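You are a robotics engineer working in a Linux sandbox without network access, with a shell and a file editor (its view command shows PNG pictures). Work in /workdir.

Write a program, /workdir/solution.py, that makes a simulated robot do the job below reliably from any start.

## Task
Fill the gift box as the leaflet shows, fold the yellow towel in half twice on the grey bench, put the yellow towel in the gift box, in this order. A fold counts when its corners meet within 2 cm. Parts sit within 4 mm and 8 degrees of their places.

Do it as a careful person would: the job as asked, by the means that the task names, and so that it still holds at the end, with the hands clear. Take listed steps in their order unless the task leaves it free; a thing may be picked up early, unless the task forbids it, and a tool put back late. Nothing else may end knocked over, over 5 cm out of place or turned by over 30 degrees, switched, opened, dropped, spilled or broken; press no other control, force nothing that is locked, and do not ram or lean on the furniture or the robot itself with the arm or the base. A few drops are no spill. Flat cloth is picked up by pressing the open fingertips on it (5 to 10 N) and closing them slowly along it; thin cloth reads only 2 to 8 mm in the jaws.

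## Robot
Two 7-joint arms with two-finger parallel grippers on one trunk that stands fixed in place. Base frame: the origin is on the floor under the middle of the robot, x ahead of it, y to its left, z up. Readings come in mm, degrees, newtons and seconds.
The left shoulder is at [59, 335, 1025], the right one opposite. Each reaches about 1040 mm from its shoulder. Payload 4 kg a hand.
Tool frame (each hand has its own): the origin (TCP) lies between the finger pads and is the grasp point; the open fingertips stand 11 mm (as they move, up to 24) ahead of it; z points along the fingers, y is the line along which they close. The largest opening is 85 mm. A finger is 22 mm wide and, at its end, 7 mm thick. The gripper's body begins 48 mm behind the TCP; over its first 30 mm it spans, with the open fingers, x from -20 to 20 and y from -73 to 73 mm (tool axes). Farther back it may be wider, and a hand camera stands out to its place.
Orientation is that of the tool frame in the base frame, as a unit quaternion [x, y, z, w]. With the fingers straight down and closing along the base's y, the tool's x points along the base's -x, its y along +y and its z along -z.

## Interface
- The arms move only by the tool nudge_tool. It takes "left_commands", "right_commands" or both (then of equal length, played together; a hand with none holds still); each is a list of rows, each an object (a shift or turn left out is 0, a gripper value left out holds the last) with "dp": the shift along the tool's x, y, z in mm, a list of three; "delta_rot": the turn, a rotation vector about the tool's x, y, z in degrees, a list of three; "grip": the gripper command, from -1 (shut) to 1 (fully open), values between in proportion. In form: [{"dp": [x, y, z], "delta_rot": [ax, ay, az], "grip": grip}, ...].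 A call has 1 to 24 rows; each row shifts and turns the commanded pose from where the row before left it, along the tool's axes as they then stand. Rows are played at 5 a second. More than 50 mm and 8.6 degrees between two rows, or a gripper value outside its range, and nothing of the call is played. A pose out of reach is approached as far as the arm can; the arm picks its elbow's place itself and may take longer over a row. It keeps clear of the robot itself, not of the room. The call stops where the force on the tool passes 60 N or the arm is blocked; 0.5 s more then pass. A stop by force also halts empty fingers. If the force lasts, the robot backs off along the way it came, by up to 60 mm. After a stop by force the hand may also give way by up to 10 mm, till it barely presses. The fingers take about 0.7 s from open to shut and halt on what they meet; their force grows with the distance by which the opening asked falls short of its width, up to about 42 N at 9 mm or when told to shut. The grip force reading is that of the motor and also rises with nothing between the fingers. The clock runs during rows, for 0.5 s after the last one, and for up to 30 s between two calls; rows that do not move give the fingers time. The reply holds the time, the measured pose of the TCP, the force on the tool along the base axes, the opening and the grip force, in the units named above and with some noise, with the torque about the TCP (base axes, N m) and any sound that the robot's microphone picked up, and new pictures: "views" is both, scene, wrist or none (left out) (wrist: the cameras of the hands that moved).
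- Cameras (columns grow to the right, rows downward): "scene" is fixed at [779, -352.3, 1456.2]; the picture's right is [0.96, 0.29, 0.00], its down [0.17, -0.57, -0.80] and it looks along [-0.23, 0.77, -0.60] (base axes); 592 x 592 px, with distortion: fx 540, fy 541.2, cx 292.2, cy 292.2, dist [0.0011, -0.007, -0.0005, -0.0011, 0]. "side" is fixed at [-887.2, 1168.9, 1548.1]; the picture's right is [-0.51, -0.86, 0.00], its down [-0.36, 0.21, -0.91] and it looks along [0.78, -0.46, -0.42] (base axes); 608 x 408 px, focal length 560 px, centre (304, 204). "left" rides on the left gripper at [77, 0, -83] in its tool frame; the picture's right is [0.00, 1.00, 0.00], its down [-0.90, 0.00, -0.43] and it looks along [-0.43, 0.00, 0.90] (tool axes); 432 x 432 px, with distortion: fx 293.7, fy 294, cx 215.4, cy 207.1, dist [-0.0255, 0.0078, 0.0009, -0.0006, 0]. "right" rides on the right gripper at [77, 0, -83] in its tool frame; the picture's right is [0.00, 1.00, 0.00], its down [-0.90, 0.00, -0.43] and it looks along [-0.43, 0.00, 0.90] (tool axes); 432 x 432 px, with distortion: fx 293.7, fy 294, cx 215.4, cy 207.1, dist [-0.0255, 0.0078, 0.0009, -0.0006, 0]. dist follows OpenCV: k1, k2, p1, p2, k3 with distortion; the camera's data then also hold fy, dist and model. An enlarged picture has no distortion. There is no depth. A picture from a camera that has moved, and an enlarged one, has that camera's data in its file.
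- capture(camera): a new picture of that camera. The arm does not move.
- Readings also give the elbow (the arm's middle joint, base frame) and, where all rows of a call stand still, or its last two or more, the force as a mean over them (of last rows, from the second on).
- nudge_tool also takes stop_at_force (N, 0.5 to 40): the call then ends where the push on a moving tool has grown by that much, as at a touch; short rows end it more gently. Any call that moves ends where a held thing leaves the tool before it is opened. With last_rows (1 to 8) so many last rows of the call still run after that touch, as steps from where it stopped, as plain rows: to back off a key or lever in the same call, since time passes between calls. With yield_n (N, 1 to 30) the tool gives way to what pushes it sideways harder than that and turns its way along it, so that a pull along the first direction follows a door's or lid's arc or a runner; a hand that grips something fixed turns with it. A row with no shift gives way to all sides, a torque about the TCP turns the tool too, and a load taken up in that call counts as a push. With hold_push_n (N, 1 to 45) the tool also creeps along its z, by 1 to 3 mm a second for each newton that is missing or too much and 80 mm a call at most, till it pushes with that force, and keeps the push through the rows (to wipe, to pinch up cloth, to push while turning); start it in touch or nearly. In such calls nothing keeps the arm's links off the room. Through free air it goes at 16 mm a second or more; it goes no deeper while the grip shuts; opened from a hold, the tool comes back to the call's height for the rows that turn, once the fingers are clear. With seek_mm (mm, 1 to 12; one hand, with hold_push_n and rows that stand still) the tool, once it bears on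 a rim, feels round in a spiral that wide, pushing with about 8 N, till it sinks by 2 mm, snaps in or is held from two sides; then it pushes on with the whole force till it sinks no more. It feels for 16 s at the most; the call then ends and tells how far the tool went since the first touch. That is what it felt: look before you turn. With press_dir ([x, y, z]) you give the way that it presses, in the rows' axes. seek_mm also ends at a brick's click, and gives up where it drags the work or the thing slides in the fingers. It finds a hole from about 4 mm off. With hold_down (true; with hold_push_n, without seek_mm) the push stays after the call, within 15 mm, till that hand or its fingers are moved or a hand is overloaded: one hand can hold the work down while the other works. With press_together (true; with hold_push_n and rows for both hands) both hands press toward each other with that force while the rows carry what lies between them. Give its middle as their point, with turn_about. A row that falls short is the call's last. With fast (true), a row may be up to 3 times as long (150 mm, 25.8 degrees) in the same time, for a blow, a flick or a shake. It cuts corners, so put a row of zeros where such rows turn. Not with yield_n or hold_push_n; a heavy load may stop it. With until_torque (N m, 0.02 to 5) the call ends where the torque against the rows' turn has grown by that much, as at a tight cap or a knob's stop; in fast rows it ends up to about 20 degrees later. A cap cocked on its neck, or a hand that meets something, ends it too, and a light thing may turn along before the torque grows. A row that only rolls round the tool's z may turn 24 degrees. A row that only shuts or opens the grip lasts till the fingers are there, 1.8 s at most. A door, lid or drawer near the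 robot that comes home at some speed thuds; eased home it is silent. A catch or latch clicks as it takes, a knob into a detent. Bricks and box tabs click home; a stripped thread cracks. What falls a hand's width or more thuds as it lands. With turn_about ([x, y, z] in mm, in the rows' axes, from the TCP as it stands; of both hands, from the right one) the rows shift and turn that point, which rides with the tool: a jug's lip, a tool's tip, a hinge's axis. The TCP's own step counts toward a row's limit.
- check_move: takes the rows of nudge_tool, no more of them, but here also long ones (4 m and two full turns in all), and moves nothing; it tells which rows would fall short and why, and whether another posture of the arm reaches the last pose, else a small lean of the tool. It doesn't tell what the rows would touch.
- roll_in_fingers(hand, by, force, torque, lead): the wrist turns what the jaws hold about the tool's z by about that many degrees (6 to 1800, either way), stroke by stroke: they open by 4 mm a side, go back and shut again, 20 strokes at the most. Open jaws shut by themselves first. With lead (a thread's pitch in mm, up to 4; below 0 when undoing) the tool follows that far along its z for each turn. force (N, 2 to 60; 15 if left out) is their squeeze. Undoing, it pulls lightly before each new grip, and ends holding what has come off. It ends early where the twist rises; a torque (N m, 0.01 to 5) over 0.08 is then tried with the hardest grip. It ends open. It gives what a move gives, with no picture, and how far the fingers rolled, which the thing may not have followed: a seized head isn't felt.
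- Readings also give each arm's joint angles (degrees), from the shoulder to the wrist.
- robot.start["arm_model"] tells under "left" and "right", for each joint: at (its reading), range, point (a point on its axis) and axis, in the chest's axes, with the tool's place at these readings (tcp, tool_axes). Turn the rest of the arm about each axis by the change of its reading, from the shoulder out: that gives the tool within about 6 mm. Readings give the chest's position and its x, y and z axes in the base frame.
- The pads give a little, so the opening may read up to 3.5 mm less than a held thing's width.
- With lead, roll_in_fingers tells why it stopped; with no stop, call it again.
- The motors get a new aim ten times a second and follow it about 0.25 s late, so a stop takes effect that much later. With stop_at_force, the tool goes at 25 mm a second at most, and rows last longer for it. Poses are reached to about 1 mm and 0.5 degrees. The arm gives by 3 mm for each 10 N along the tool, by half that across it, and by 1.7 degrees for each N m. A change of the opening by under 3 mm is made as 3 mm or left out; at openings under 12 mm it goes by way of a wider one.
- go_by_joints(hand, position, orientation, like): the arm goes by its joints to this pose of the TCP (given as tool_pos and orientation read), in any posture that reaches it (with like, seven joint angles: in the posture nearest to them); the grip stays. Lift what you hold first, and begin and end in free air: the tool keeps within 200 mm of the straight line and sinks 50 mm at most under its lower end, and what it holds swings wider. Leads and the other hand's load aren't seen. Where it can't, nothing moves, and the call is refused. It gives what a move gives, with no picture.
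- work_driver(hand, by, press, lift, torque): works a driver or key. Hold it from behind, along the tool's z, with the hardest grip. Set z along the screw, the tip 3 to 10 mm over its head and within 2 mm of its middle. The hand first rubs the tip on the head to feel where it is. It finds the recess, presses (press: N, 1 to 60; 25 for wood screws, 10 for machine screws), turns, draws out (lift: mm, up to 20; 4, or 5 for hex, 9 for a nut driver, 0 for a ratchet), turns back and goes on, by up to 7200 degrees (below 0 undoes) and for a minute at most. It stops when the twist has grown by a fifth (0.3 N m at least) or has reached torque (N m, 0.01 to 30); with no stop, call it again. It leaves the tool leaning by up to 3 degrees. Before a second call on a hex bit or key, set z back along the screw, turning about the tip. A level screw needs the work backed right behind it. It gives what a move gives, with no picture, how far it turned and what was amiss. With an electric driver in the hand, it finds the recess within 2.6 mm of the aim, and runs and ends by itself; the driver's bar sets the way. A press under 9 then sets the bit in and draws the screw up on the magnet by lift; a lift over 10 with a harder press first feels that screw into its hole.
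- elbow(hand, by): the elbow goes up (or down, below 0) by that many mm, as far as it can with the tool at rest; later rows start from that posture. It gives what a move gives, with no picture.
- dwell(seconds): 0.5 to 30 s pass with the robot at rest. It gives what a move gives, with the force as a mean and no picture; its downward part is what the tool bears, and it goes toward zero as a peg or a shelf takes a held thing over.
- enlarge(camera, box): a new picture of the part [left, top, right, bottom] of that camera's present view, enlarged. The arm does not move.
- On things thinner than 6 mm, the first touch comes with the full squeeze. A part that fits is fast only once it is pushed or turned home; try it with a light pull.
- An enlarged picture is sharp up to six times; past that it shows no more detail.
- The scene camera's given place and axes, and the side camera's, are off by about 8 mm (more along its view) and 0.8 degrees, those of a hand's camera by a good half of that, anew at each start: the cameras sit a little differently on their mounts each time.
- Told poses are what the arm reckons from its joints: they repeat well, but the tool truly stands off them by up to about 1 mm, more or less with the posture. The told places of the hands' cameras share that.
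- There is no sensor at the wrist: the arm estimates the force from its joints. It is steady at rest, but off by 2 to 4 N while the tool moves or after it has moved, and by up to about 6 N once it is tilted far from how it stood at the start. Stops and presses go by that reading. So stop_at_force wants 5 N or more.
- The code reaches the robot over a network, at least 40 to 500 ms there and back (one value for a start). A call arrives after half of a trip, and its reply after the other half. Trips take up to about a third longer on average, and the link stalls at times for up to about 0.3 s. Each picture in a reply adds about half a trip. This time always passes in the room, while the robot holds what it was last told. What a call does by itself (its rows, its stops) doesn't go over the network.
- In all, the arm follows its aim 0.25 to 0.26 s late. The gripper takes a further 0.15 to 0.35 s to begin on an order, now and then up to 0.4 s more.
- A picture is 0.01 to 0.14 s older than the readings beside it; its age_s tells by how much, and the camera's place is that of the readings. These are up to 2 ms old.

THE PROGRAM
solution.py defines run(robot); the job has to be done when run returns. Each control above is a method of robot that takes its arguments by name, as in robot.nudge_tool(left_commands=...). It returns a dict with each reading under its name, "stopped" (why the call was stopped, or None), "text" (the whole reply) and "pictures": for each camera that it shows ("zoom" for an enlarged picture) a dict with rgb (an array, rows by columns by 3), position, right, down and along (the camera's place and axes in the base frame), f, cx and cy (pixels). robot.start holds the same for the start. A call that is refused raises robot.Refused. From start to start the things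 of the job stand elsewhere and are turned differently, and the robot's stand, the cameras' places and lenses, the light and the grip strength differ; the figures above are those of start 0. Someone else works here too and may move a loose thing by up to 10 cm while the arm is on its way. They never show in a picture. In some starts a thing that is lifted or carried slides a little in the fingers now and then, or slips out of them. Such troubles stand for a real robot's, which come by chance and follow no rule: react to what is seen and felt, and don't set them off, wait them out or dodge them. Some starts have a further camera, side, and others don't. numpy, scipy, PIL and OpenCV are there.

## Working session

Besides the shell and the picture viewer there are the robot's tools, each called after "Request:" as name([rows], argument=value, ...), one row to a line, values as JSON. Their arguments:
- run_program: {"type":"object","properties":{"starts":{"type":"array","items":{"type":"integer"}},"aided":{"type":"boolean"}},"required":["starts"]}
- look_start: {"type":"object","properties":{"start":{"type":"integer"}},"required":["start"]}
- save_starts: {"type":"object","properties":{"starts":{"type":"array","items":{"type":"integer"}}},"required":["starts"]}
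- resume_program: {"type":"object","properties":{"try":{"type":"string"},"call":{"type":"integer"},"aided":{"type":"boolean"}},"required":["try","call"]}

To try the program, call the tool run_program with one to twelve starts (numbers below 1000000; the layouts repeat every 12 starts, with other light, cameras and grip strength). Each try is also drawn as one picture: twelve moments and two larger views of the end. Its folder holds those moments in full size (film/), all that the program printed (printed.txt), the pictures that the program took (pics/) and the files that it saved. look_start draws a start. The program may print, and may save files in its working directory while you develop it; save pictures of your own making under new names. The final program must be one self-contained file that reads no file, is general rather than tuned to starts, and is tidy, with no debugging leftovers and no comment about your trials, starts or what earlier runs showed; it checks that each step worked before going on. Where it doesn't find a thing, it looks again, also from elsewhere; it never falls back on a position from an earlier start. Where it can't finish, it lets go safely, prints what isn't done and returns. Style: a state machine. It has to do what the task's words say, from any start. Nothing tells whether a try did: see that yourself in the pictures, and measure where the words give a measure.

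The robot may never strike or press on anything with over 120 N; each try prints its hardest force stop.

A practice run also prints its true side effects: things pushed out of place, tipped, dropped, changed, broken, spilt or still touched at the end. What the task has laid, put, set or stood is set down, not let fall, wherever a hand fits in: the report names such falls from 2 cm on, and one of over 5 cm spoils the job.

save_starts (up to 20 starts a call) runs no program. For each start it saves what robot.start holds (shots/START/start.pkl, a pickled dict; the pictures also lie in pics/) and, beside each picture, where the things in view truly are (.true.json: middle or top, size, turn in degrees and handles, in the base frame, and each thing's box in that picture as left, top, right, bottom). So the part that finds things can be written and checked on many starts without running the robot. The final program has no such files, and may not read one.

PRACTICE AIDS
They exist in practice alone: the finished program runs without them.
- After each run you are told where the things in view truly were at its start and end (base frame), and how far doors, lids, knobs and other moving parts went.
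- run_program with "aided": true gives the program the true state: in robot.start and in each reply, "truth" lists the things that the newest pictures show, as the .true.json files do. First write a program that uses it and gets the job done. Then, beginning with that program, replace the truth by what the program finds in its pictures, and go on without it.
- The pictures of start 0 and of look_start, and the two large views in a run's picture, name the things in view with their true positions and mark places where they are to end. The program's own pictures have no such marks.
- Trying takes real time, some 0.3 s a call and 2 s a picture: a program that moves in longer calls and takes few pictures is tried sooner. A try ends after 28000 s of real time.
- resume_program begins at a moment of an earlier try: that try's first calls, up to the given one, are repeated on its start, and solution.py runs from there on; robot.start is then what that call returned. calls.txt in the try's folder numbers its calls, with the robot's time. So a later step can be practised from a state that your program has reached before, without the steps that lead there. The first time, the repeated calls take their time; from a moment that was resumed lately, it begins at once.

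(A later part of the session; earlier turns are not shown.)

View /workdir/v/a.png

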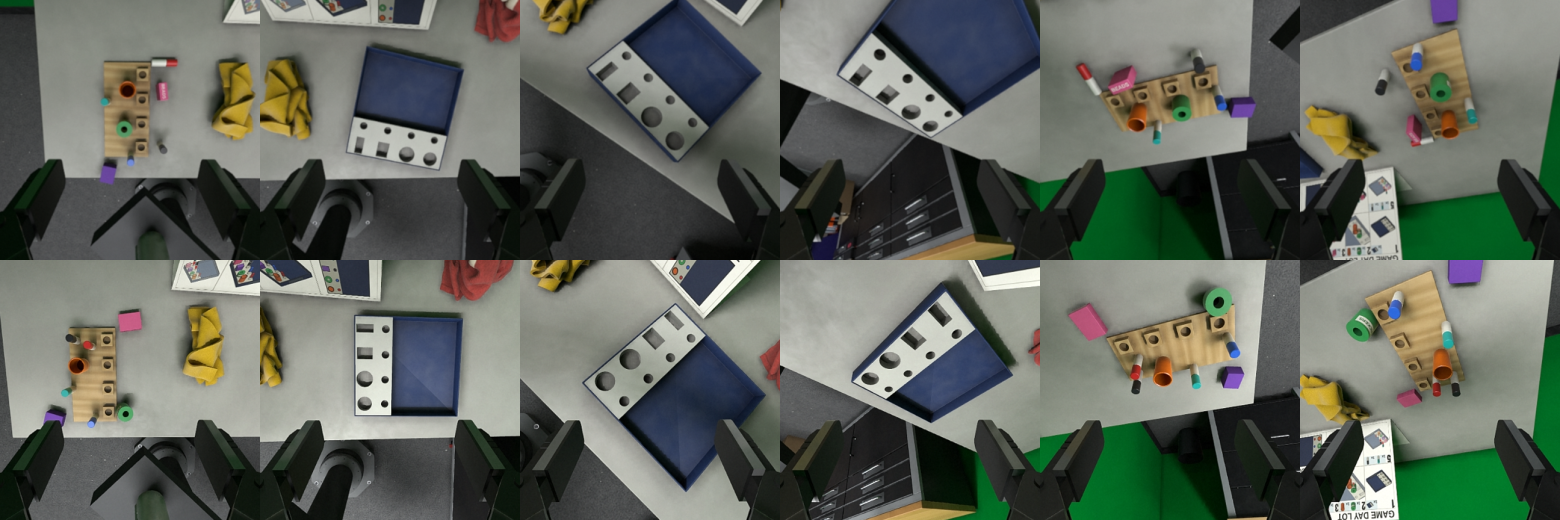

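```bash
cd /workdir; wc -l dev/*.py; cat dev/mk
```

```text
   19 dev/d_exp.py
   40 dev/d_rec.py
   18 dev/e20.py
   22 dev/e21.py
   29 dev/e22.py
   32 dev/e23.py
   28 dev/e30.py
   17 dev/e31.py
   36 dev/fake.py
   34 dev/lib.py
   95 dev/m_box.py
  311 dev/m_cloth.py
   78 dev/m_col.py
  106 dev/m_geo.py
  100 dev/m_kin.py
  115 dev/m_out.py
  216 dev/m_rig.py
   15 dev/mont.py
   17 dev/t_b.py
   47 dev/t_b2.py
   13 dev/t_c.py
   25 dev/t_c2.py
   12 dev/t_c3.py
   11 dev/t_d.py
    9 dev/t_d2.py
   13 dev/t_drift.py
   18 dev/t_f.py
    5 dev/t_f2.py
   21 dev/t_g.py
   17 dev/t_lay.py
   16 dev/t_m.py
   16 dev/t_m2.py
   15 dev/t_ne.py
   12 dev/t_p.py
   15 dev/t_q.py
   11 dev/t_q2.py
 1604 total
#!/bin/sh
cd /workdir/dev; cat m_geo.py m_kin.py m_rig.py d_exp.py "$@" d_rec.py > ../solution.py; python3 -m py_compile ../solution.py; date
```

```bash
cd /workdir/dev; cat m_geo.py m_kin.py m_rig.py
```

```text
import math

import cv2
import numpy as np
from scipy import ndimage, optimize
from scipy.spatial.transform import Rotation

UP = np.array([0.0, 0.0, 1.0])


# ---------------------------------------------------------------- geometry

def norm(v):
    return float(np.linalg.norm(v))


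def unit(v):
    v = np.asarray(v, float)
    return v / (np.linalg.norm(v, axis=-1, keepdims=True) + 1e-12)


def level(v):
    """The horizontal part of a vector."""
    return np.array([v[0], v[1], 0.0])


def at_height(p, z):
    return np.array([p[0], p[1], z], float)


def heading(deg):
    return np.array([math.cos(math.radians(deg)), math.sin(math.radians(deg)), 0.0])


def azimuth(v):
    return math.degrees(math.atan2(v[1], v[0]))


def wrap(deg):
    return (deg + 180.0) % 360.0 - 180.0


def from_rotvec(rad):
    return cv2.Rodrigues(np.asarray(rad, float))[0]


def to_rotvec(R):
    return Rotation.from_matrix(R).as_rotvec()


def turn(axis, deg):
    return from_rotvec(unit(axis) * math.radians(deg))


def angle_between(a, b):
    return math.degrees(math.acos(np.clip(unit(a) @ unit(b), -1, 1)))


def turn_between(Ra, Rb):
    return math.degrees(math.acos(np.clip((np.trace(Ra.T @ Rb) - 1) / 2, -1, 1)))


def frame(z, x):
    """The axes (as columns) with this z and with x as near as can be to the given one."""
    z = unit(z)
    x = unit(np.asarray(x, float) - z * (z @ x))
    return np.column_stack([x, np.cross(z, x), z])


def tool_down(camera_side, lean=0.0, towards=None):
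    """Fingers down, the camera on the side with this azimuth; the fingers then lean by `lean` degrees."""
    R = frame(-UP, heading(camera_side))
    return turn(np.cross(heading(camera_side if towards is None else towards), UP), lean) @ R


class Pose:
    """A rigid placement: a position in mm and axes as columns."""

    def __init__(self, p, R=None):
        self.p = np.array(p, float)
        self.R = np.eye(3) if R is None else np.array(R, float)

    def __mul__(self, other):
        return Pose(self.p + self.R @ other.p, self.R @ other.R)

    def inverse(self):
        return Pose(-self.R.T @ self.p, self.R.T)

    def apply(self, points):
        return np.asarray(points, float) @ self.R.T + self.p

    def local(self, points):
        return (np.asarray(points, float) - self.p) @ self.R

    def shifted(self, d):
        return Pose(self.p + d, self.R)

    def backed(self, mm):
        return Pose(self.p - mm * self.R[:, 2], self.R)

    def nudged(self, x):
        """Shifted by x[:3] (mm) and turned about its own origin by x[3:] (rad), in the outer axes."""
        return Pose(self.p + x[:3], from_rotvec(x[3:6]) @ self.R)

    def towards(self, other, t):
        return Pose(self.p + t * (other.p - self.p), self.R @ from_rotvec(t * to_rotvec(self.R.T @ other.R)))


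# ---------------------------------------------------------------- arm kinematics

def turns_about(axis, rad):
    """A stack of rotation matrices about the y (1) or z (2) axis."""
    c, s = np.cos(rad), np.sin(rad)
    i, j = (0, 1) if axis == 2 else (2, 0)
    R = np.zeros(np.shape(rad) + (3, 3))
    R[..., axis, axis] = 1
    R[..., i, i], R[..., i, j], R[..., j, i], R[..., j, j] = c, -s, s, c
    return R


class Kinematics:
    """The arm as a ball shoulder, an elbow and a ball wrist; good to a few degrees."""

    SWIVELS = np.radians(np.arange(-80, 81, 10))

    def __init__(self, model, chest):
        point, axis, tcp = chest.apply(model["point"]), np.array(model["axis"]) @ chest.R.T, chest.apply(model["tcp"])
        self.facing = chest.R
        self.shoulder = at_height(point[0], point[1][2])
        self.upper, self.fore = norm(point[3] - self.shoulder), norm(point[5] - point[3])
        self.hand = norm(tcp - point[5])
        self.sign = np.ones(7)
        self.sign[0::2] = np.sign([axis[0][2], axis[2] @ (point[3] - point[1]),
                                   axis[4] @ (point[5] - point[3]), axis[6] @ (tcp - point[5])])
        self.low, self.high = np.array(model["range"], float).T

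    def span(self, pose):
        """How far the wrist is from the shoulder."""
        return norm(pose.backed(self.hand).p - self.shoulder)

    def postures(self, pose):
        """Joint angles, elbow places and swivel angles of the postures that reach the pose."""
        wrist = pose.p - self.hand * pose.R[:, 2]
        span = norm(wrist - self.shoulder)
        if not 230 < span < self.upper + self.fore - 8:
            return np.zeros((0, 7)), np.zeros((0, 3)), np.zeros(0)
        line = (wrist - self.shoulder) / span
        above = unit(UP - line * line[2])
        along = (span ** 2 + self.upper ** 2 - self.fore ** 2) / (2 * span)
        out = np.outer(np.cos(self.SWIVELS), above) + np.outer(np.sin(self.SWIVELS), np.cross(line, above))
        elbow = self.shoulder + along * line + math.sqrt(self.upper ** 2 - along ** 2) * out
        a, b = unit(elbow - self.shoulder) @ self.facing, unit(wrist - elbow) @ self.facing
        found = []
        for back in (1, -1):
            q1, q2 = np.arctan2(back * a[:, 1], back * a[:, 0]), back * np.arccos(a[:, 2])
            R = turns_about(2, q1) @ turns_about(1, q2)
            f = np.einsum("nji,nj->ni", R, b)
            q3, q4 = np.arctan2(f[:, 1], f[:, 0]), np.arccos(f[:, 2])
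            R = R @ turns_about(2, q3) @ turns_about(1, q4)
            W = R.transpose(0, 2, 1) @ self.facing.T @ (pose.R * [-1, -1, 1])
            for flip in (1, -1):
                q5 = np.arctan2(flip * W[:, 1, 2], flip * W[:, 0, 2])
                q6 = flip * np.arccos(np.clip(W[:, 2, 2], -1, 1))
                q7 = np.arctan2(flip * W[:, 2, 1], -flip * W[:, 2, 0])
                found.append(np.degrees(np.column_stack([q1, q2, q3, q4, q5, q6, q7])) * self.sign)
        return np.vstack(found), np.tile(elbow, (4, 1)), np.tile(np.degrees(self.SWIVELS), 4)

    def slack(self, q):
        return np.minimum(q - self.low, self.high - q).min(axis=-1)

    def strain(self, q, swivel):
        """Low for postures with the elbow up and the joints far from their ends."""
        return (np.abs(swivel) * 0.5 + 0.15 * np.abs(q[:, 2]) + 0.1 * np.abs(q[:, 4]) + 0.05 * np.abs(q[:, 6])
                + 3 * np.maximum(0, 18 - self.slack(q)))

    def follow(self, poses, near=None, bound=False):
        """The best unbroken run of postures through the poses, as (strain, joint angles); None if there is none.

        It begins preferably near the given joint angles or, if `bound`, right at them."""
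        cost = runs = None
        for pose in poses:
            q, elbow, swivel = self.postures(pose)
            ok = (self.slack(q) > 2) & (elbow[:, 2] > self.shoulder[2] - 60)
            if not ok.any():
                return None
            q, own = q[ok], self.strain(q[ok], swivel[ok]) / len(poses)
            if runs is None:
                jump = 0.0 if near is None else np.abs(q - near).max(axis=1)
                cost = own + np.where(bound & (jump > 35), np.inf, 0.3 * jump)
                runs = q[:, None]
                continue
            jump = np.abs(q[:, None] - runs[None, :, -1]).max(axis=2)
            total = cost[None] + np.where(jump < 50, 0.1 * jump, np.inf)
            best = total.argmin(axis=1)
            cost = total.min(axis=1) + own
            runs = np.concatenate([runs[best], q[:, None]], axis=1)
        return (float(cost.min()), runs[cost.argmin()]) if np.isfinite(cost.min()) else None

    def skeleton(self, q):
        """The shoulder, elbow and wrist, and the tool's pose, at these joint angles."""
        R, points = self.facing, [self.shoulder]
        for i, a in enumerate(np.radians(np.asarray(q) * self.sign)):
            R = R @ turns_about(1 if i % 2 else 2, a)
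            if i % 2:
                points.append(points[-1] + R[:, 2] * (self.upper, self.fore, self.hand)[i // 2])
        return np.array(points[:3]), Pose(points[3], R * [-1, -1, 1])


# ---------------------------------------------------------------- cameras

class View:
    """One picture, freed of its distortion, with its camera; an enlarged one knows the whole picture it is part of."""

    def __init__(self, picture, camera, base, mount, tool=None, whole=None):
        self.camera, self.mount, self.whole, self.cache = camera, mount, whole, {}
        axes = np.column_stack([picture["right"], picture["down"], picture["along"]])
        self.told = base * Pose(picture["position"], Rotation.from_matrix(axes).as_matrix())
        self.tool = Pose(tool.p, self.told.R @ HAND_CAMERA.R.T) if tool else None
        if tool:
            self.told = self.tool * HAND_CAMERA
        self.f = np.array([picture["f"], picture.get("fy", picture["f"])], float)
        self.c = np.array([picture["cx"], picture["cy"]], float)
        self.rgb = np.ascontiguousarray(picture["rgb"])
        self.size = np.array(self.rgb.shape[1::-1])
        if np.any(picture.get("dist", 0)):
            K = np.array([[self.f[0], 0, self.c[0]], [0, self.f[1], self.c[1]], [0, 0, 1]])
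            maps = cv2.initUndistortRectifyMap(K, np.array(picture["dist"], float), None, K, self.rgb.shape[1::-1], cv2.CV_32FC1)
            self.rgb = cv2.remap(self.rgb, *maps, cv2.INTER_CUBIC, borderMode=cv2.BORDER_REPLICATE)

    @property
    def pose(self):
        return self.told * Pose(self.mount[:3], from_rotvec(self.mount[3:]))

    def project(self, points, pose=None):
        q = (pose or self.pose).local(points)
        return q[..., :2] / np.maximum(q[..., 2:], 1.0) * self.f + self.c

    def rays(self, pixels):
        n = (np.asarray(pixels, float) - self.c) / self.f
        return unit(np.concatenate([n, np.ones(n.shape[:-1] + (1,))], axis=-1) @ self.pose.R.T)

    def on_level(self, pixels, z):
        rays, eye = self.rays(pixels), self.pose.p
        return eye + rays * ((z - eye[2]) / np.minimum(rays[..., 2], -1e-3))[..., None]

    def inside(self, pixels, margin=0.0):
        return ((pixels >= margin) & (pixels <= self.size - 1 - margin)).all(axis=-1)

    def pixels_per_mm(self, point):
        return self.f[0] / max(self.pose.local(point)[2], 1.0)


# ---------------------------------------------------------------- the robot

class Trouble(Exception):
    """A step did not work; the message says what was seen or felt."""


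class Arm:
    def __init__(self, rig, name):
        self.rig, self.name = rig, name
        self.kin = Kinematics(rig.robot.start["arm_model"][name], rig.base * Pose(rig.readings["chest position"]))
        self.opening = 85.0

    def read(self, what):
        return np.array(self.rig.readings[f"{self.name}_{what}"], float)

    @property
    def pose(self):
        return self.rig.base * Pose(self.read("tool_pos"), Rotation.from_quat(self.read("orientation")).as_matrix())

    def misses(self, pose):
        return norm(self.pose.p - pose.p) > 22 or turn_between(self.pose.R, pose.R) > 6

    @property
    def joints(self):
        return self.read("joint angles")

    @property
    def width(self):
        return float(self.read("width"))

    @property
    def force(self):
        return self.rig.base.R @ self.read("force")


class Rig:
    """The robot's controls in the bench's frame: x along its front edge, y away from the robot, z up from its top."""

    def __init__(self, robot, bench):
        self.robot, self.readings, self.base = robot, dict(robot.start), bench.inverse()
        self.left, self.right = Arm(self, "left"), Arm(self, "right")
        self.mounts = {name: np.zeros(6) for name in ("left", "right", "scene", "side")}
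        self.lenses = {name: View(p, name, self.base, self.mounts[name]) for name, p in robot.start["pictures"].items()}

    def call(self, control, **arguments):
        reply = getattr(self.robot, control)(**arguments)
        self.readings.update(reply)
        return reply

    def rows(self, paths, speed, spin):
        """Rows that take each arm through its poses, all arms in step; also the pose after each row."""
        rows, poses = {arm: [] for arm in paths}, {arm: [arm.pose] for arm in paths}
        for goals in zip(*paths.values()):
            legs = {arm: (poses[arm][-1], goal) for arm, goal in zip(paths, goals)}
            count = max(max(norm(b.p - a.p) * 5 / speed, turn_between(a.R, b.R) * 5 / spin) for a, b in legs.values())
            count = max(1, math.ceil(count - 1e-6))
            for arm, (a, b) in legs.items():
                for i in range(count):
                    poses[arm].append(a.towards(b, (i + 1) / count) if i + 1 < count else b)
                    step = poses[arm][-2].inverse() * poses[arm][-1]
                    rows[arm].append({"dp": step.p.tolist(), "delta_rot": np.degrees(to_rotvec(step.R)).tolist()})
        return rows, poses

    def move(self, paths, speed=240.0, spin=41.0, opening=None, **options):
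        """Moves the arms along straight legs ({arm: [poses]}, mm/s, deg/s); returns why it stopped, or None."""
        rows, poses = self.rows(paths, speed, spin)
        if opening is not None:
            for arm in paths:
                rows[arm][0]["grip"], arm.opening = grip_command(opening), opening
        total = len(next(iter(rows.values())))
        size = math.ceil(total / math.ceil(total / 24))
        for i in range(0, total, size):
            reply = self.call("nudge_tool", **{f"{a.name}_commands": rows[a][i:i + size] for a in paths}, **options)
            due = {arm: poses[arm][min(i + size, total)] for arm in paths}
            if not reply["stopped"] and any(arm.misses(due[arm]) for arm in paths):
                self.call("dwell", seconds=1.0)
            if reply["stopped"] or any(arm.misses(due[arm]) for arm in paths):
                return reply["stopped"] or "fell short"
        return None

    def swing(self, arm, pose, like):
        """Goes to a pose in free air by the joints."""
        told = self.base.inverse() * pose
        return self.call("go_by_joints", hand=arm.name, position=told.p.tolist(),
                         orientation=Rotation.from_matrix(told.R).as_quat().tolist(), like=[float(a) for a in like])["stopped"]

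    def go(self, paths, **options):
        """A move that has to come to its end."""
        why = self.move(paths, **options)
        if why:
            raise Trouble(f"a move was cut short ({why})")

    def travel(self, arm, goal, then=(), opening=None):
        """Goes through free air to the goal, in a posture from which the poses after it can be followed."""
        ahead = densely([goal, *then])
        best = arm.kin.follow(ahead, arm.joints)
        if best is None:
            raise Trouble(f"the {arm.name} arm cannot reach the place")
        straight = arm.kin.follow(densely([arm.pose, goal]) + ahead[1:], arm.joints, bound=True)
        if straight and np.abs(straight[1][-1] - best[1][-1]).max() < 60:
            if not self.move({arm: [goal]}, opening=opening):
                return
        best = arm.kin.follow(densely([aloft(goal), goal]) + ahead[1:], arm.joints) or best
        if arm.pose.p[2] < SAFE_HEIGHT - 5:
            self.move({arm: [aloft(arm.pose)]})
        if self.swing(arm, aloft(goal), best[1][0]):
            raise Trouble(f"the {arm.name} arm was stopped on its way")
        self.go({arm: [goal]}, opening=opening)

    def grip(self, arms, *openings, **options):
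        """Sets the fingers to each of the openings in turn."""
        rows = [{"grip": grip_command(mm)} for mm in openings]
        for arm in arms:
            arm.opening = openings[-1]
        return self.call("nudge_tool", **{f"{arm.name}_commands": rows for arm in arms}, **options)["stopped"]

    def tool_of(self, camera):
        return getattr(self, camera).pose if camera in ("left", "right") else None

    def look(self, camera):
        picture = self.call("capture", camera=camera)["pictures"][camera]
        self.lenses[camera] = View(picture, camera, self.base, self.mounts[camera], self.tool_of(camera))
        return self.lenses[camera]

    def look_at(self, camera, point, radius):
        """An enlarged picture of the ball with this centre and radius."""
        lens = self.lenses[camera]
        pose = lens.pose if self.tool_of(camera) is None else self.tool_of(camera) * HAND_CAMERA
        middle, side = lens.project(point, pose), 2 * radius * lens.f[0] / max(pose.local(point)[2], 30.0)
        side = float(np.clip(side, lens.size.min() / 6, lens.size.min()))
        corner = np.clip(middle - side / 2, 0, lens.size - side)
        box = [int(v) for v in (*corner, *(corner + side))]
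        picture = self.call("enlarge", camera=camera, box=box)["pictures"]["zoom"]
        return View(picture, camera, self.base, self.mounts[camera], self.tool_of(camera), lens)


HAND_CAMERA = Pose([76.8, 0.0, -83.0], frame([-0.4305, 0.0, 0.9026], [0.0, 1.0, 0.0]))


SAFE_HEIGHT = 230.0


def aloft(pose):
    """The pose drawn back and up to where the arm may swing freely."""
    way = unit(UP - pose.R[:, 2])
    return pose.shifted(way * max(0.0, SAFE_HEIGHT - pose.p[2]) / way[2])


def viewpoint(arm, target, side, tilt, distance):
    """The pose from which the hand's camera, on that side and tilted outward, has the target above the fingers."""
    about = np.cross(level(target - arm.kin.shoulder), UP)
    for lean in sorted(range(-70, 71, 2), key=abs):
        R = turn(about, lean) @ tool_down(side, -tilt)
        pose = Pose(target - R @ HAND_CAMERA.apply(distance * unit([0, -0.15, 1])), R)
        if 300 < arm.kin.span(pose) < 695:
            return pose
    raise Trouble(f"the {arm.name} arm cannot get a view of the place")


def densely(poses):
    """The path through the poses, in steps that the arm's postures can be followed along."""
    path = [poses[0]]
    for a, b in zip(poses, poses[1:]):
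        count = math.ceil(max(norm(b.p - a.p) / 70, turn_between(a.R, b.R) / 18, 0.5))
        path += [a.towards(b, (i + 1) / count) for i in range(count)]
    return path


def grip_command(mm):
    return float(np.clip(mm / 42.5 - 1, -1, 1))
```

```bash
cd /workdir/dev; cat m_col.py m_box.py lib.py e31.py d_exp.py d_rec.py
```

```text
# ---------------------------------------------------------------- colours

GREY = 150.0
# Hue, its leeway, and the least chroma (as a share of the bench's brightness) and saturation of each colour.
COLOURS = {"green": (126, 30, 0.15, 0.2), "orange": (21, 9.5, 0.2, 0.58), "pink": (334, 17, 0.2, 0.17), "purple": (268, 22, 0.1, 0.15),
           "blue": (224, 14, 0.14, 0.25), "red": (2, 12, 0.22, 0.33), "teal": (174, 26, 0.15, 0.25),
           "wood": (36, 6.5, 0.15, 0.24), "navy": (224, 16, 0.07, 0.3)}


def cached(function):
    def lookup(view, *key):
        if (function, *key) not in view.cache:
            view.cache[(function, *key)] = function(view, *key)
        return view.cache[(function, *key)]
    return lookup


def ramp(excess, width):
    return np.clip(0.5 + excess / width, 0, 1).astype(np.float32)


def sample(image, pixels):
    """The image's values at these places; zero outside it."""
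    pixels = np.asarray(pixels, np.float32)
    flat = pixels.reshape(-1, pixels.shape[-2], 2)
    return cv2.remap(image, flat, None, cv2.INTER_LINEAR).reshape(pixels.shape[:-1] + image.shape[2:])


@cached
def balanced(view):
    """The picture as floats, with the colour cast taken out and the bench's grey at a fixed brightness."""
    rgb = cv2.GaussianBlur(view.rgb, (0, 0), 0.7).astype(np.float32)
    if view.whole:
        grid = np.stack(np.meshgrid(*(np.arange(8, n - 8, 6) for n in view.size)), axis=-1)
        there = sample(balanced(view.whole), view.whole.project(view.pose.p + 1e4 * view.rays(grid)))
        return rgb * (there.mean(axis=(0, 1)) / sample(rgb, grid).mean(axis=(0, 1))).astype(np.float32)
    total = rgb.sum(axis=2) + 20
    grey = rgb[(np.ptp(rgb, axis=2) / total < 0.07) & (total > 200) & (rgb.max(axis=2) < 250)]
    if len(grey) < 500:
        return rgb
    return rgb / np.median(grey / grey.mean(axis=1, keepdims=True), axis=0) * np.float32(GREY / np.percentile(grey.mean(axis=1), 65))


@cached
def shades(view):
    """Hue, saturation and brightness."""
    return cv2.split(cv2.cvtColor(balanced(view).astype(np.float32) / GREY, cv2.COLOR_RGB2HSV))


@cached
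def tint(view, name):
    """From 0 to 1: how surely each pixel has the named colour."""
    hue, saturation, value = shades(view)
    if name == "black":
        return np.minimum(ramp(0.44 - value, 0.12), ramp(0.12 - saturation * value, 0.05))
    if name == "white":
        return np.minimum(ramp(value - 1.12, 0.15), ramp(0.16 - saturation, 0.08))
    middle, leeway, chroma, least = COLOURS[name]
    return np.minimum.reduce([ramp(leeway - np.abs(wrap(hue - middle)), 4), ramp(saturation * value - chroma, 0.05), ramp(saturation - least, 0.08)])


def flat_matches(view, image, z, template, count=1, step=4.0):
    """The poses at which a flat pattern, template(x, y), best matches the image laid on the level z; best first."""
    reach = view.on_level(view.c, z)[:2] + np.array([[-560.0], [560.0]])
    x, y = np.meshgrid(*(np.arange(low, high, step) for low, high in reach.T))
    plan = sample(image, view.project(np.stack([x, y, np.full_like(x, z)], axis=-1)))
    u, v = np.meshgrid(*[np.arange(-220.0, 221.0, step)] * 2)
    found = []
    for yaw in range(0, 360, 4):
        c, s, _ = heading(yaw)
        score = cv2.matchTemplate(plan, template(c * u + s * v, c * v - s * u).astype(np.float32), cv2.TM_CCORR)
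        _, best, _, corner = cv2.minMaxLoc(score)
        found.append((best * step ** 2, Pose([*(reach[0] + 220 + step * np.array(corner)), 0.0], turn(UP, yaw))))
    scores = np.array([score for score, _ in found])
    peaks = [match for match, top in zip(found, ndimage.maximum_filter1d(scores, 9, mode="wrap")) if match[0] == top]
    return sorted(peaks, key=lambda match: -match[0])[:count]


# ---------------------------------------------------------------- seeing the gift box

BOX = np.array([290.0, 270.0, 36.0])
INSERT_TOP, INSERT_EDGE = 34.0, -43.8
# Each part's pocket in the box's frame: x, y and its length and width (or diameter), as the leaflet shows them.
POCKETS = {"pink": (-117.6, 102.3, 45.6, 21.6), "purple": (-117.6, 36.8, 41.6, 31.6),
           "green": (-117.6, -32.8, 44.5), "orange": (-117.6, -101.3, 39.5),
           "teal": (-62.15, 101.3, 20.4), "black": (-62.15, 33.8, 20.4), "blue": (-62.15, -33.8, 20.4), "red": (-62.15, -101.3, 20.4)}


def insert_edges():
    """Points on the edges of the insert's top, the way to their dark side, and how far each can be trusted."""
    edges = []
    for x, y, *size in POCKETS.values():
        middle = np.array([x, y, INSERT_TOP])
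        if len(size) == 1:
            edges += [(middle + heading(a) * size[0] / 2, -heading(a), 1.0) for a in range(0, 360, 15)]
            continue
        for k in range(4):
            out, half = size[k % 2] / 2, size[1 - k % 2] / 2 - 3
            edges += [(middle + heading(90 * k) * out + heading(90 * k + 90) * t, -heading(90 * k), 1.0) for t in np.linspace(-half, half, 7)]
    for y in np.linspace(-125, 125, 30):
        edges += [([INSERT_EDGE, y, INSERT_TOP], heading(0), 1.0), ([-142.9, y, INSERT_TOP], heading(180), 0.1)]
    for x in np.linspace(-135, -50, 12):
        edges += [([x, 133.0, INSERT_TOP], heading(90), 0.1), ([x, -133.0, INSERT_TOP], heading(-90), 0.1)]
    return [np.array(column) for column in zip(*edges)]


EDGE_POINTS, EDGE_WAYS, EDGE_TRUST = insert_edges()


def edge_hits(view, box, reach):
    """Where the picture steps from light to dark near each of the insert's edge points, and which of them are clear."""
    points, ways = box.apply(EDGE_POINTS), EDGE_WAYS @ box.R.T
    t, step = np.linspace(-reach - 2, reach + 2, 45, retstep=True)
    pixels = view.project(points[:, None] + t[:, None] * ways[:, None])
    colour = sample(balanced(view), pixels)
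    grey, rows = colour.mean(axis=2), np.arange(len(points))
    fall = -ndimage.gaussian_filter1d(grey, 0.5 / step, axis=1, order=1) / step
    i = fall[:, 2:-2].argmax(axis=1) + 2
    a, b, c = fall[rows, i - 1], fall[rows, i], fall[rows, i + 1]
    shift = t[i] + step * np.clip((a - c) / (2 * (a - 2 * b + c) - 1e-6), -1, 1)
    light = colour[rows, np.maximum(i - int(1.5 / step), 0)]
    clear = (b > 4) & view.inside(pixels, 2).all(axis=1) & (np.ptp(light, axis=1) < 0.2 * light.max(axis=1))
    clear &= light.mean(axis=1) > 0.65 * np.percentile(light.mean(axis=1), 80)
    return view.project(points + shift[:, None] * ways), clear


def fit_box(views, box, hidden=None, calibrate=False, reaches=(8.0, 4.0, 2.0, 1.5)):
    """The box's pose from the insert's edges, and how many pocket edge points agree with it.

    With `calibrate` the camera's mount and the box's height are fitted too."""
    mount, spread = views[0].mount, np.array([4.0, 4.0, 4.0, 0.008, 0.008, 0.008])
    for reach in reaches:
        hits = [edge_hits(view, box, reach) for view in views]
        if hidden:
            hits = [(pixels, clear & ~hidden(view, box.apply(EDGE_POINTS))) for view, (pixels, clear) in zip(views, hits)]
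        trust = np.concatenate([EDGE_TRUST[clear] for _, clear in hits])

        def moved(x):
            return box.nudged(np.array([x[0], x[1], x[3] if calibrate else 0.0, 0, 0, x[2] / 100]))

        def misses(x):
            if calibrate:
                mount[:] = x[4:] * spread
            pose = moved(x)
            return np.concatenate([((pose.local(view.on_level(pixels[clear], pose.p[2] + INSERT_TOP)) - EDGE_POINTS[clear])
                                    * EDGE_WAYS[clear]).sum(axis=1) for view, (pixels, clear) in zip(views, hits)])

        start = np.r_[np.zeros(4), mount / spread] if calibrate else np.zeros(3)
        x = optimize.least_squares(lambda x: np.r_[misses(x) * np.sqrt(trust), 0.01 * x[:4], 0.2 * x[4:]], start,
                                   loss="cauchy", f_scale=reach / 5, ftol=1e-4).x
        agreeing = int(((np.abs(misses(x)) < 0.6) & (trust == 1)).sum())
        box = moved(x)
    return box, agreeing


def box_pattern(x, y):
    """What the box looks like from above, in the channels navy and light."""
    within = (np.abs(x) < BOX[0] / 2) & (np.abs(y) < BOX[1] / 2)
    around = (np.abs(x) < BOX[0] / 2 + 12) & (np.abs(y) < BOX[1] / 2 + 12) & ~within
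    insert, pockets = within & (x < INSERT_EDGE), np.zeros(x.shape, bool)
    for px, py, *size in POCKETS.values():
        pockets |= (np.abs(x - px) < 0.45 * size[0]) & (np.abs(y - py) < 0.45 * size[-1])
    return np.dstack([0.5 * within - insert - 0.3 * around, insert - 3.0 * pockets - 0.5 * (around & (x < INSERT_EDGE))])


def find_box(view, hidden=None):
    """The box's pose from one picture with no earlier guess, or None."""
    image = np.dstack([2 * tint(view, "navy") - 1, np.clip((shades(view)[2] - 1.0) / 0.15, -1, 1)])
    fits = [fit_box([view], pose, hidden) for _, pose in flat_matches(view, image, INSERT_TOP, box_pattern, 3)]
    box, agreeing = max(fits, key=lambda fit: fit[1])
    return box if agreeing > 60 else None
import pickle, glob, json, sys, os
def load(*mods):
    g = sys._getframe(1).f_globals
    for m in mods: exec(compile(open(f'/workdir/dev/{m}.py').read(), m, 'exec'), g)
def pic(path):
    import cv2, numpy as np
    d = json.load(open(path[:-4] + '.json')); d['rgb'] = cv2.imread(path)[..., ::-1].copy(); return d
def views(run, cam=None):
    """(call number, picture dict, reply) of each captured picture of a run"""
    d = glob.glob(f'/workdir/runs/{run}')[0]; log = pickle.load(open(d + '/log.pkl', 'rb'))
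    acc = {}
    for i, (n, k, r) in enumerate(log): acc = {**acc, **r}; log[i] = (n, k, acc)
    caps = [(i, c, r) for i, (n, k, r) in enumerate(log) if i for c in r['pictures']]
    fs = [f for f in sorted(glob.glob(d + '/pics/*.png')) if '/000_' not in f]
    return {i: (pic(f), r) for f, (i, c, r) in zip(fs, caps) if cam in (None, c)}
def wrist(V, k, m, cam='left'):
    g = sys._getframe(1).f_globals; base = g['BENCH'].inverse(); p, r = V[k]
    return g['View'](p, cam, base, m, base * g['Pose'](r[cam + '_tool_pos'], g['Rotation'].from_quat(r[cam + '_orientation']).as_matrix()))
def things(s):
    T = {}
    for f in sorted(glob.glob(f'/workdir/shots/{s}/pics/*.true.json')):
        for t in json.load(open(f))['things']:
            if 'centre' in t: T[t['name'].split()[0]] = t
    return T
def data30(s):
    """overview, calibration, survey views, zooms {name: [views]} of run 030"""
    import numpy as np
    g = sys._getframe(1).f_globals; base = g['BENCH'].inverse(); m = np.zeros(6)
    V = views(f'030_start{s}'); names = [l.split()[3] for l in open(f'/workdir/runs/030_start{s}/log.txt') if 'ZOOM' in l]; full, zooms = [], {}
    for k in sorted(V):
        p, r = V[k]; T = base * g['Pose'](r['left_tool_pos'], g['Rotation'].from_quat(r['left_orientation']).as_matrix())
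        if p['f'] < 300: full.append(g['View'](p, 'left', base, m, T))
        else: zooms.setdefault(names.pop(0), []).append(g['View'](p, 'left', base, m, T, full[-1]))
    return full[:2], full[2:7], full[7:], zooms
def run(robot):
    rig = Rig(robot, BENCH); L = rig.left
    box = truth(rig, 'gift box'); B = rig.base * Pose(at_height(box['centre'], 740), turn(UP, box['yaw']))
    ins = B.apply([-92, 0, 34]); rad = azimuth(ins - L.kin.shoulder); T = {}
    def see(target, side, tilt, d):
        try:
            p = viewpoint(L, np.array(target, float), side, tilt, d); rig.travel(L, p); note('VIEW', side, p.p, L.joints); v = rig.look('left')
            for t in rig.readings.get('truth', []):
                if t['name'].split()[0] in 'orange green pink purple red blue teal black'.split(): T[t['name']] = rig.base.apply(t['centre'])
        except (Trouble, robot.Refused) as e: note('TROUBLE', side, e)
    rig.travel(rig.right, Pose([400.0, -350.0, 260.0], tool_down(75)))
    see([-260, 230, 0], 90, -17, 520); see([300, 230, 0], 90, -17, 520)
    see(ins, rad + 90, -35, 380); see(ins, rad + 90, 20, 380); see(ins, rad, -25, 380); see(ins, rad - 90, 20, 380); see(ins, rad - 90, -35, 380)
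    P = np.array(list(T.values()) or [[-280, 180, 30]]); mid = at_height((P.min(0) + P.max(0)) / 2, 30)
    for side, tilt in ((-15, 18), (195, 18), (250, 20)):
        see(mid, side, tilt, 400)
        for n in sorted(T): note('ZOOM', n); rig.look_at('left', T[n], 60)

BENCH = Pose(510 * heading(45) + 740 * UP, turn(UP, -45))
def truth(rig, name, key='centre'):
    for t in rig.readings.get('truth', []):
        if t['name'] == name and key in t: return t
def corners(rig):
    t = truth(rig, 'yellow towel')
    return None if t is None else rig.base.apply(t['own_corners'])
def near_corner(rig, p):
    C = corners(rig)
    if C is None: return None
    i = int(np.argmin(np.linalg.norm(C - p, axis=1))); return f'c{i}{(C[i] - p).round().astype(int).tolist()}'
def true_rect(rig, t):
    P = rig.base * Pose(t.get('centre', t.get('top')), turn(UP, t['yaw']))
    return P.apply([[a * t['size'][0] / 2, b * t['size'][1] / 2, 0] for a, b in ((-1, -1), (1, -1), (1, 1), (-1, 1))])
def true_bounds(rig):
    c = true_rect(rig, truth(rig, 'gift box')); e = np.vstack([np.linspace(c[i], c[i - 1], 60) for i in range(4)]); b = e[e[:, 1] < 270, 0].min(); k = truth(rig, 'keepsake board')
    k = true_rect(rig, k)[:, 0].max() if k else b - 410
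    return k, b


import pickle, time as _time, traceback
class Recorder:
    def __init__(s, robot):
        s._r, s.start, s.Refused, s.log, s.n = robot, robot.start, robot.Refused, [], 0
        s.log.append(('start', {}, s.strip(robot.start))); s.t0 = _time.time()
        s.f = open('log.txt', 'w'); s.clock = 0
    def strip(s, r):
        r = dict(r); r['pictures'] = {k: {a: b for a, b in p.items() if a != 'rgb'} for k, p in r.get('pictures', {}).items()}
        return r
    def note(s, *a):
        s.f.write(f'[{s.n} {s.clock:.1f}] ' + ' '.join(str(np.round(x, 1).tolist()) if isinstance(x, (np.ndarray, float)) else str(x) for x in a) + '\n'); s.f.flush()
    def __getattr__(s, name):
        def f(**kw):
            t = _time.time()
            try: r = getattr(s._r, name)(**kw)
            except s.Refused as e:
                s.note('REFUSED', name, str(e)[:300]); raise
            s.n += 1; s.clock = r.get('clock', s.clock)
            s.log.append((name, kw, s.strip(r)))
            hands = [h for h in ('left', 'right') if h + '_commands' in kw or kw.get('hand') == h]
            msg = ' '.join(f"{h[0]}{r[h+'_tool_pos']} w{r[h+'_width']} F{r[h+'_force']} J{[round(a) for a in r[h+'_joint angles']]}" for h in hands if h + '_tool_pos' in r)
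            opt = {k: v for k, v in kw.items() if not k.endswith('commands') and k not in ('position', 'orientation', 'like', 'hand')}
            s.note('  .', name[:5], opt or '', msg, r['stopped'] or '', r.get('sound', '') or '', f'({_time.time()-t:.0f}s)')
            odd = [l for l in r['text'].split('\n') if not l.startswith(('clock', 'left_', 'right_', 'chest', 'taken')) and 'joints allow' not in l and 'times; it' not in l and l != r['stopped']]
            if odd: s.note('  !', odd)
            return r
        return f
    def save(s):
        s.note('real', _time.time() - s.t0)
        pickle.dump(s.log, open('log.pkl', 'wb'))
note = None
def run(robot, _run=run):
    global note
    rec = Recorder(robot); note = rec.note
    try: _run(rec)
    except Exception:
        rec.note(traceback.format_exc()); print(traceback.format_exc()[-80:])
    finally: rec.save()
```

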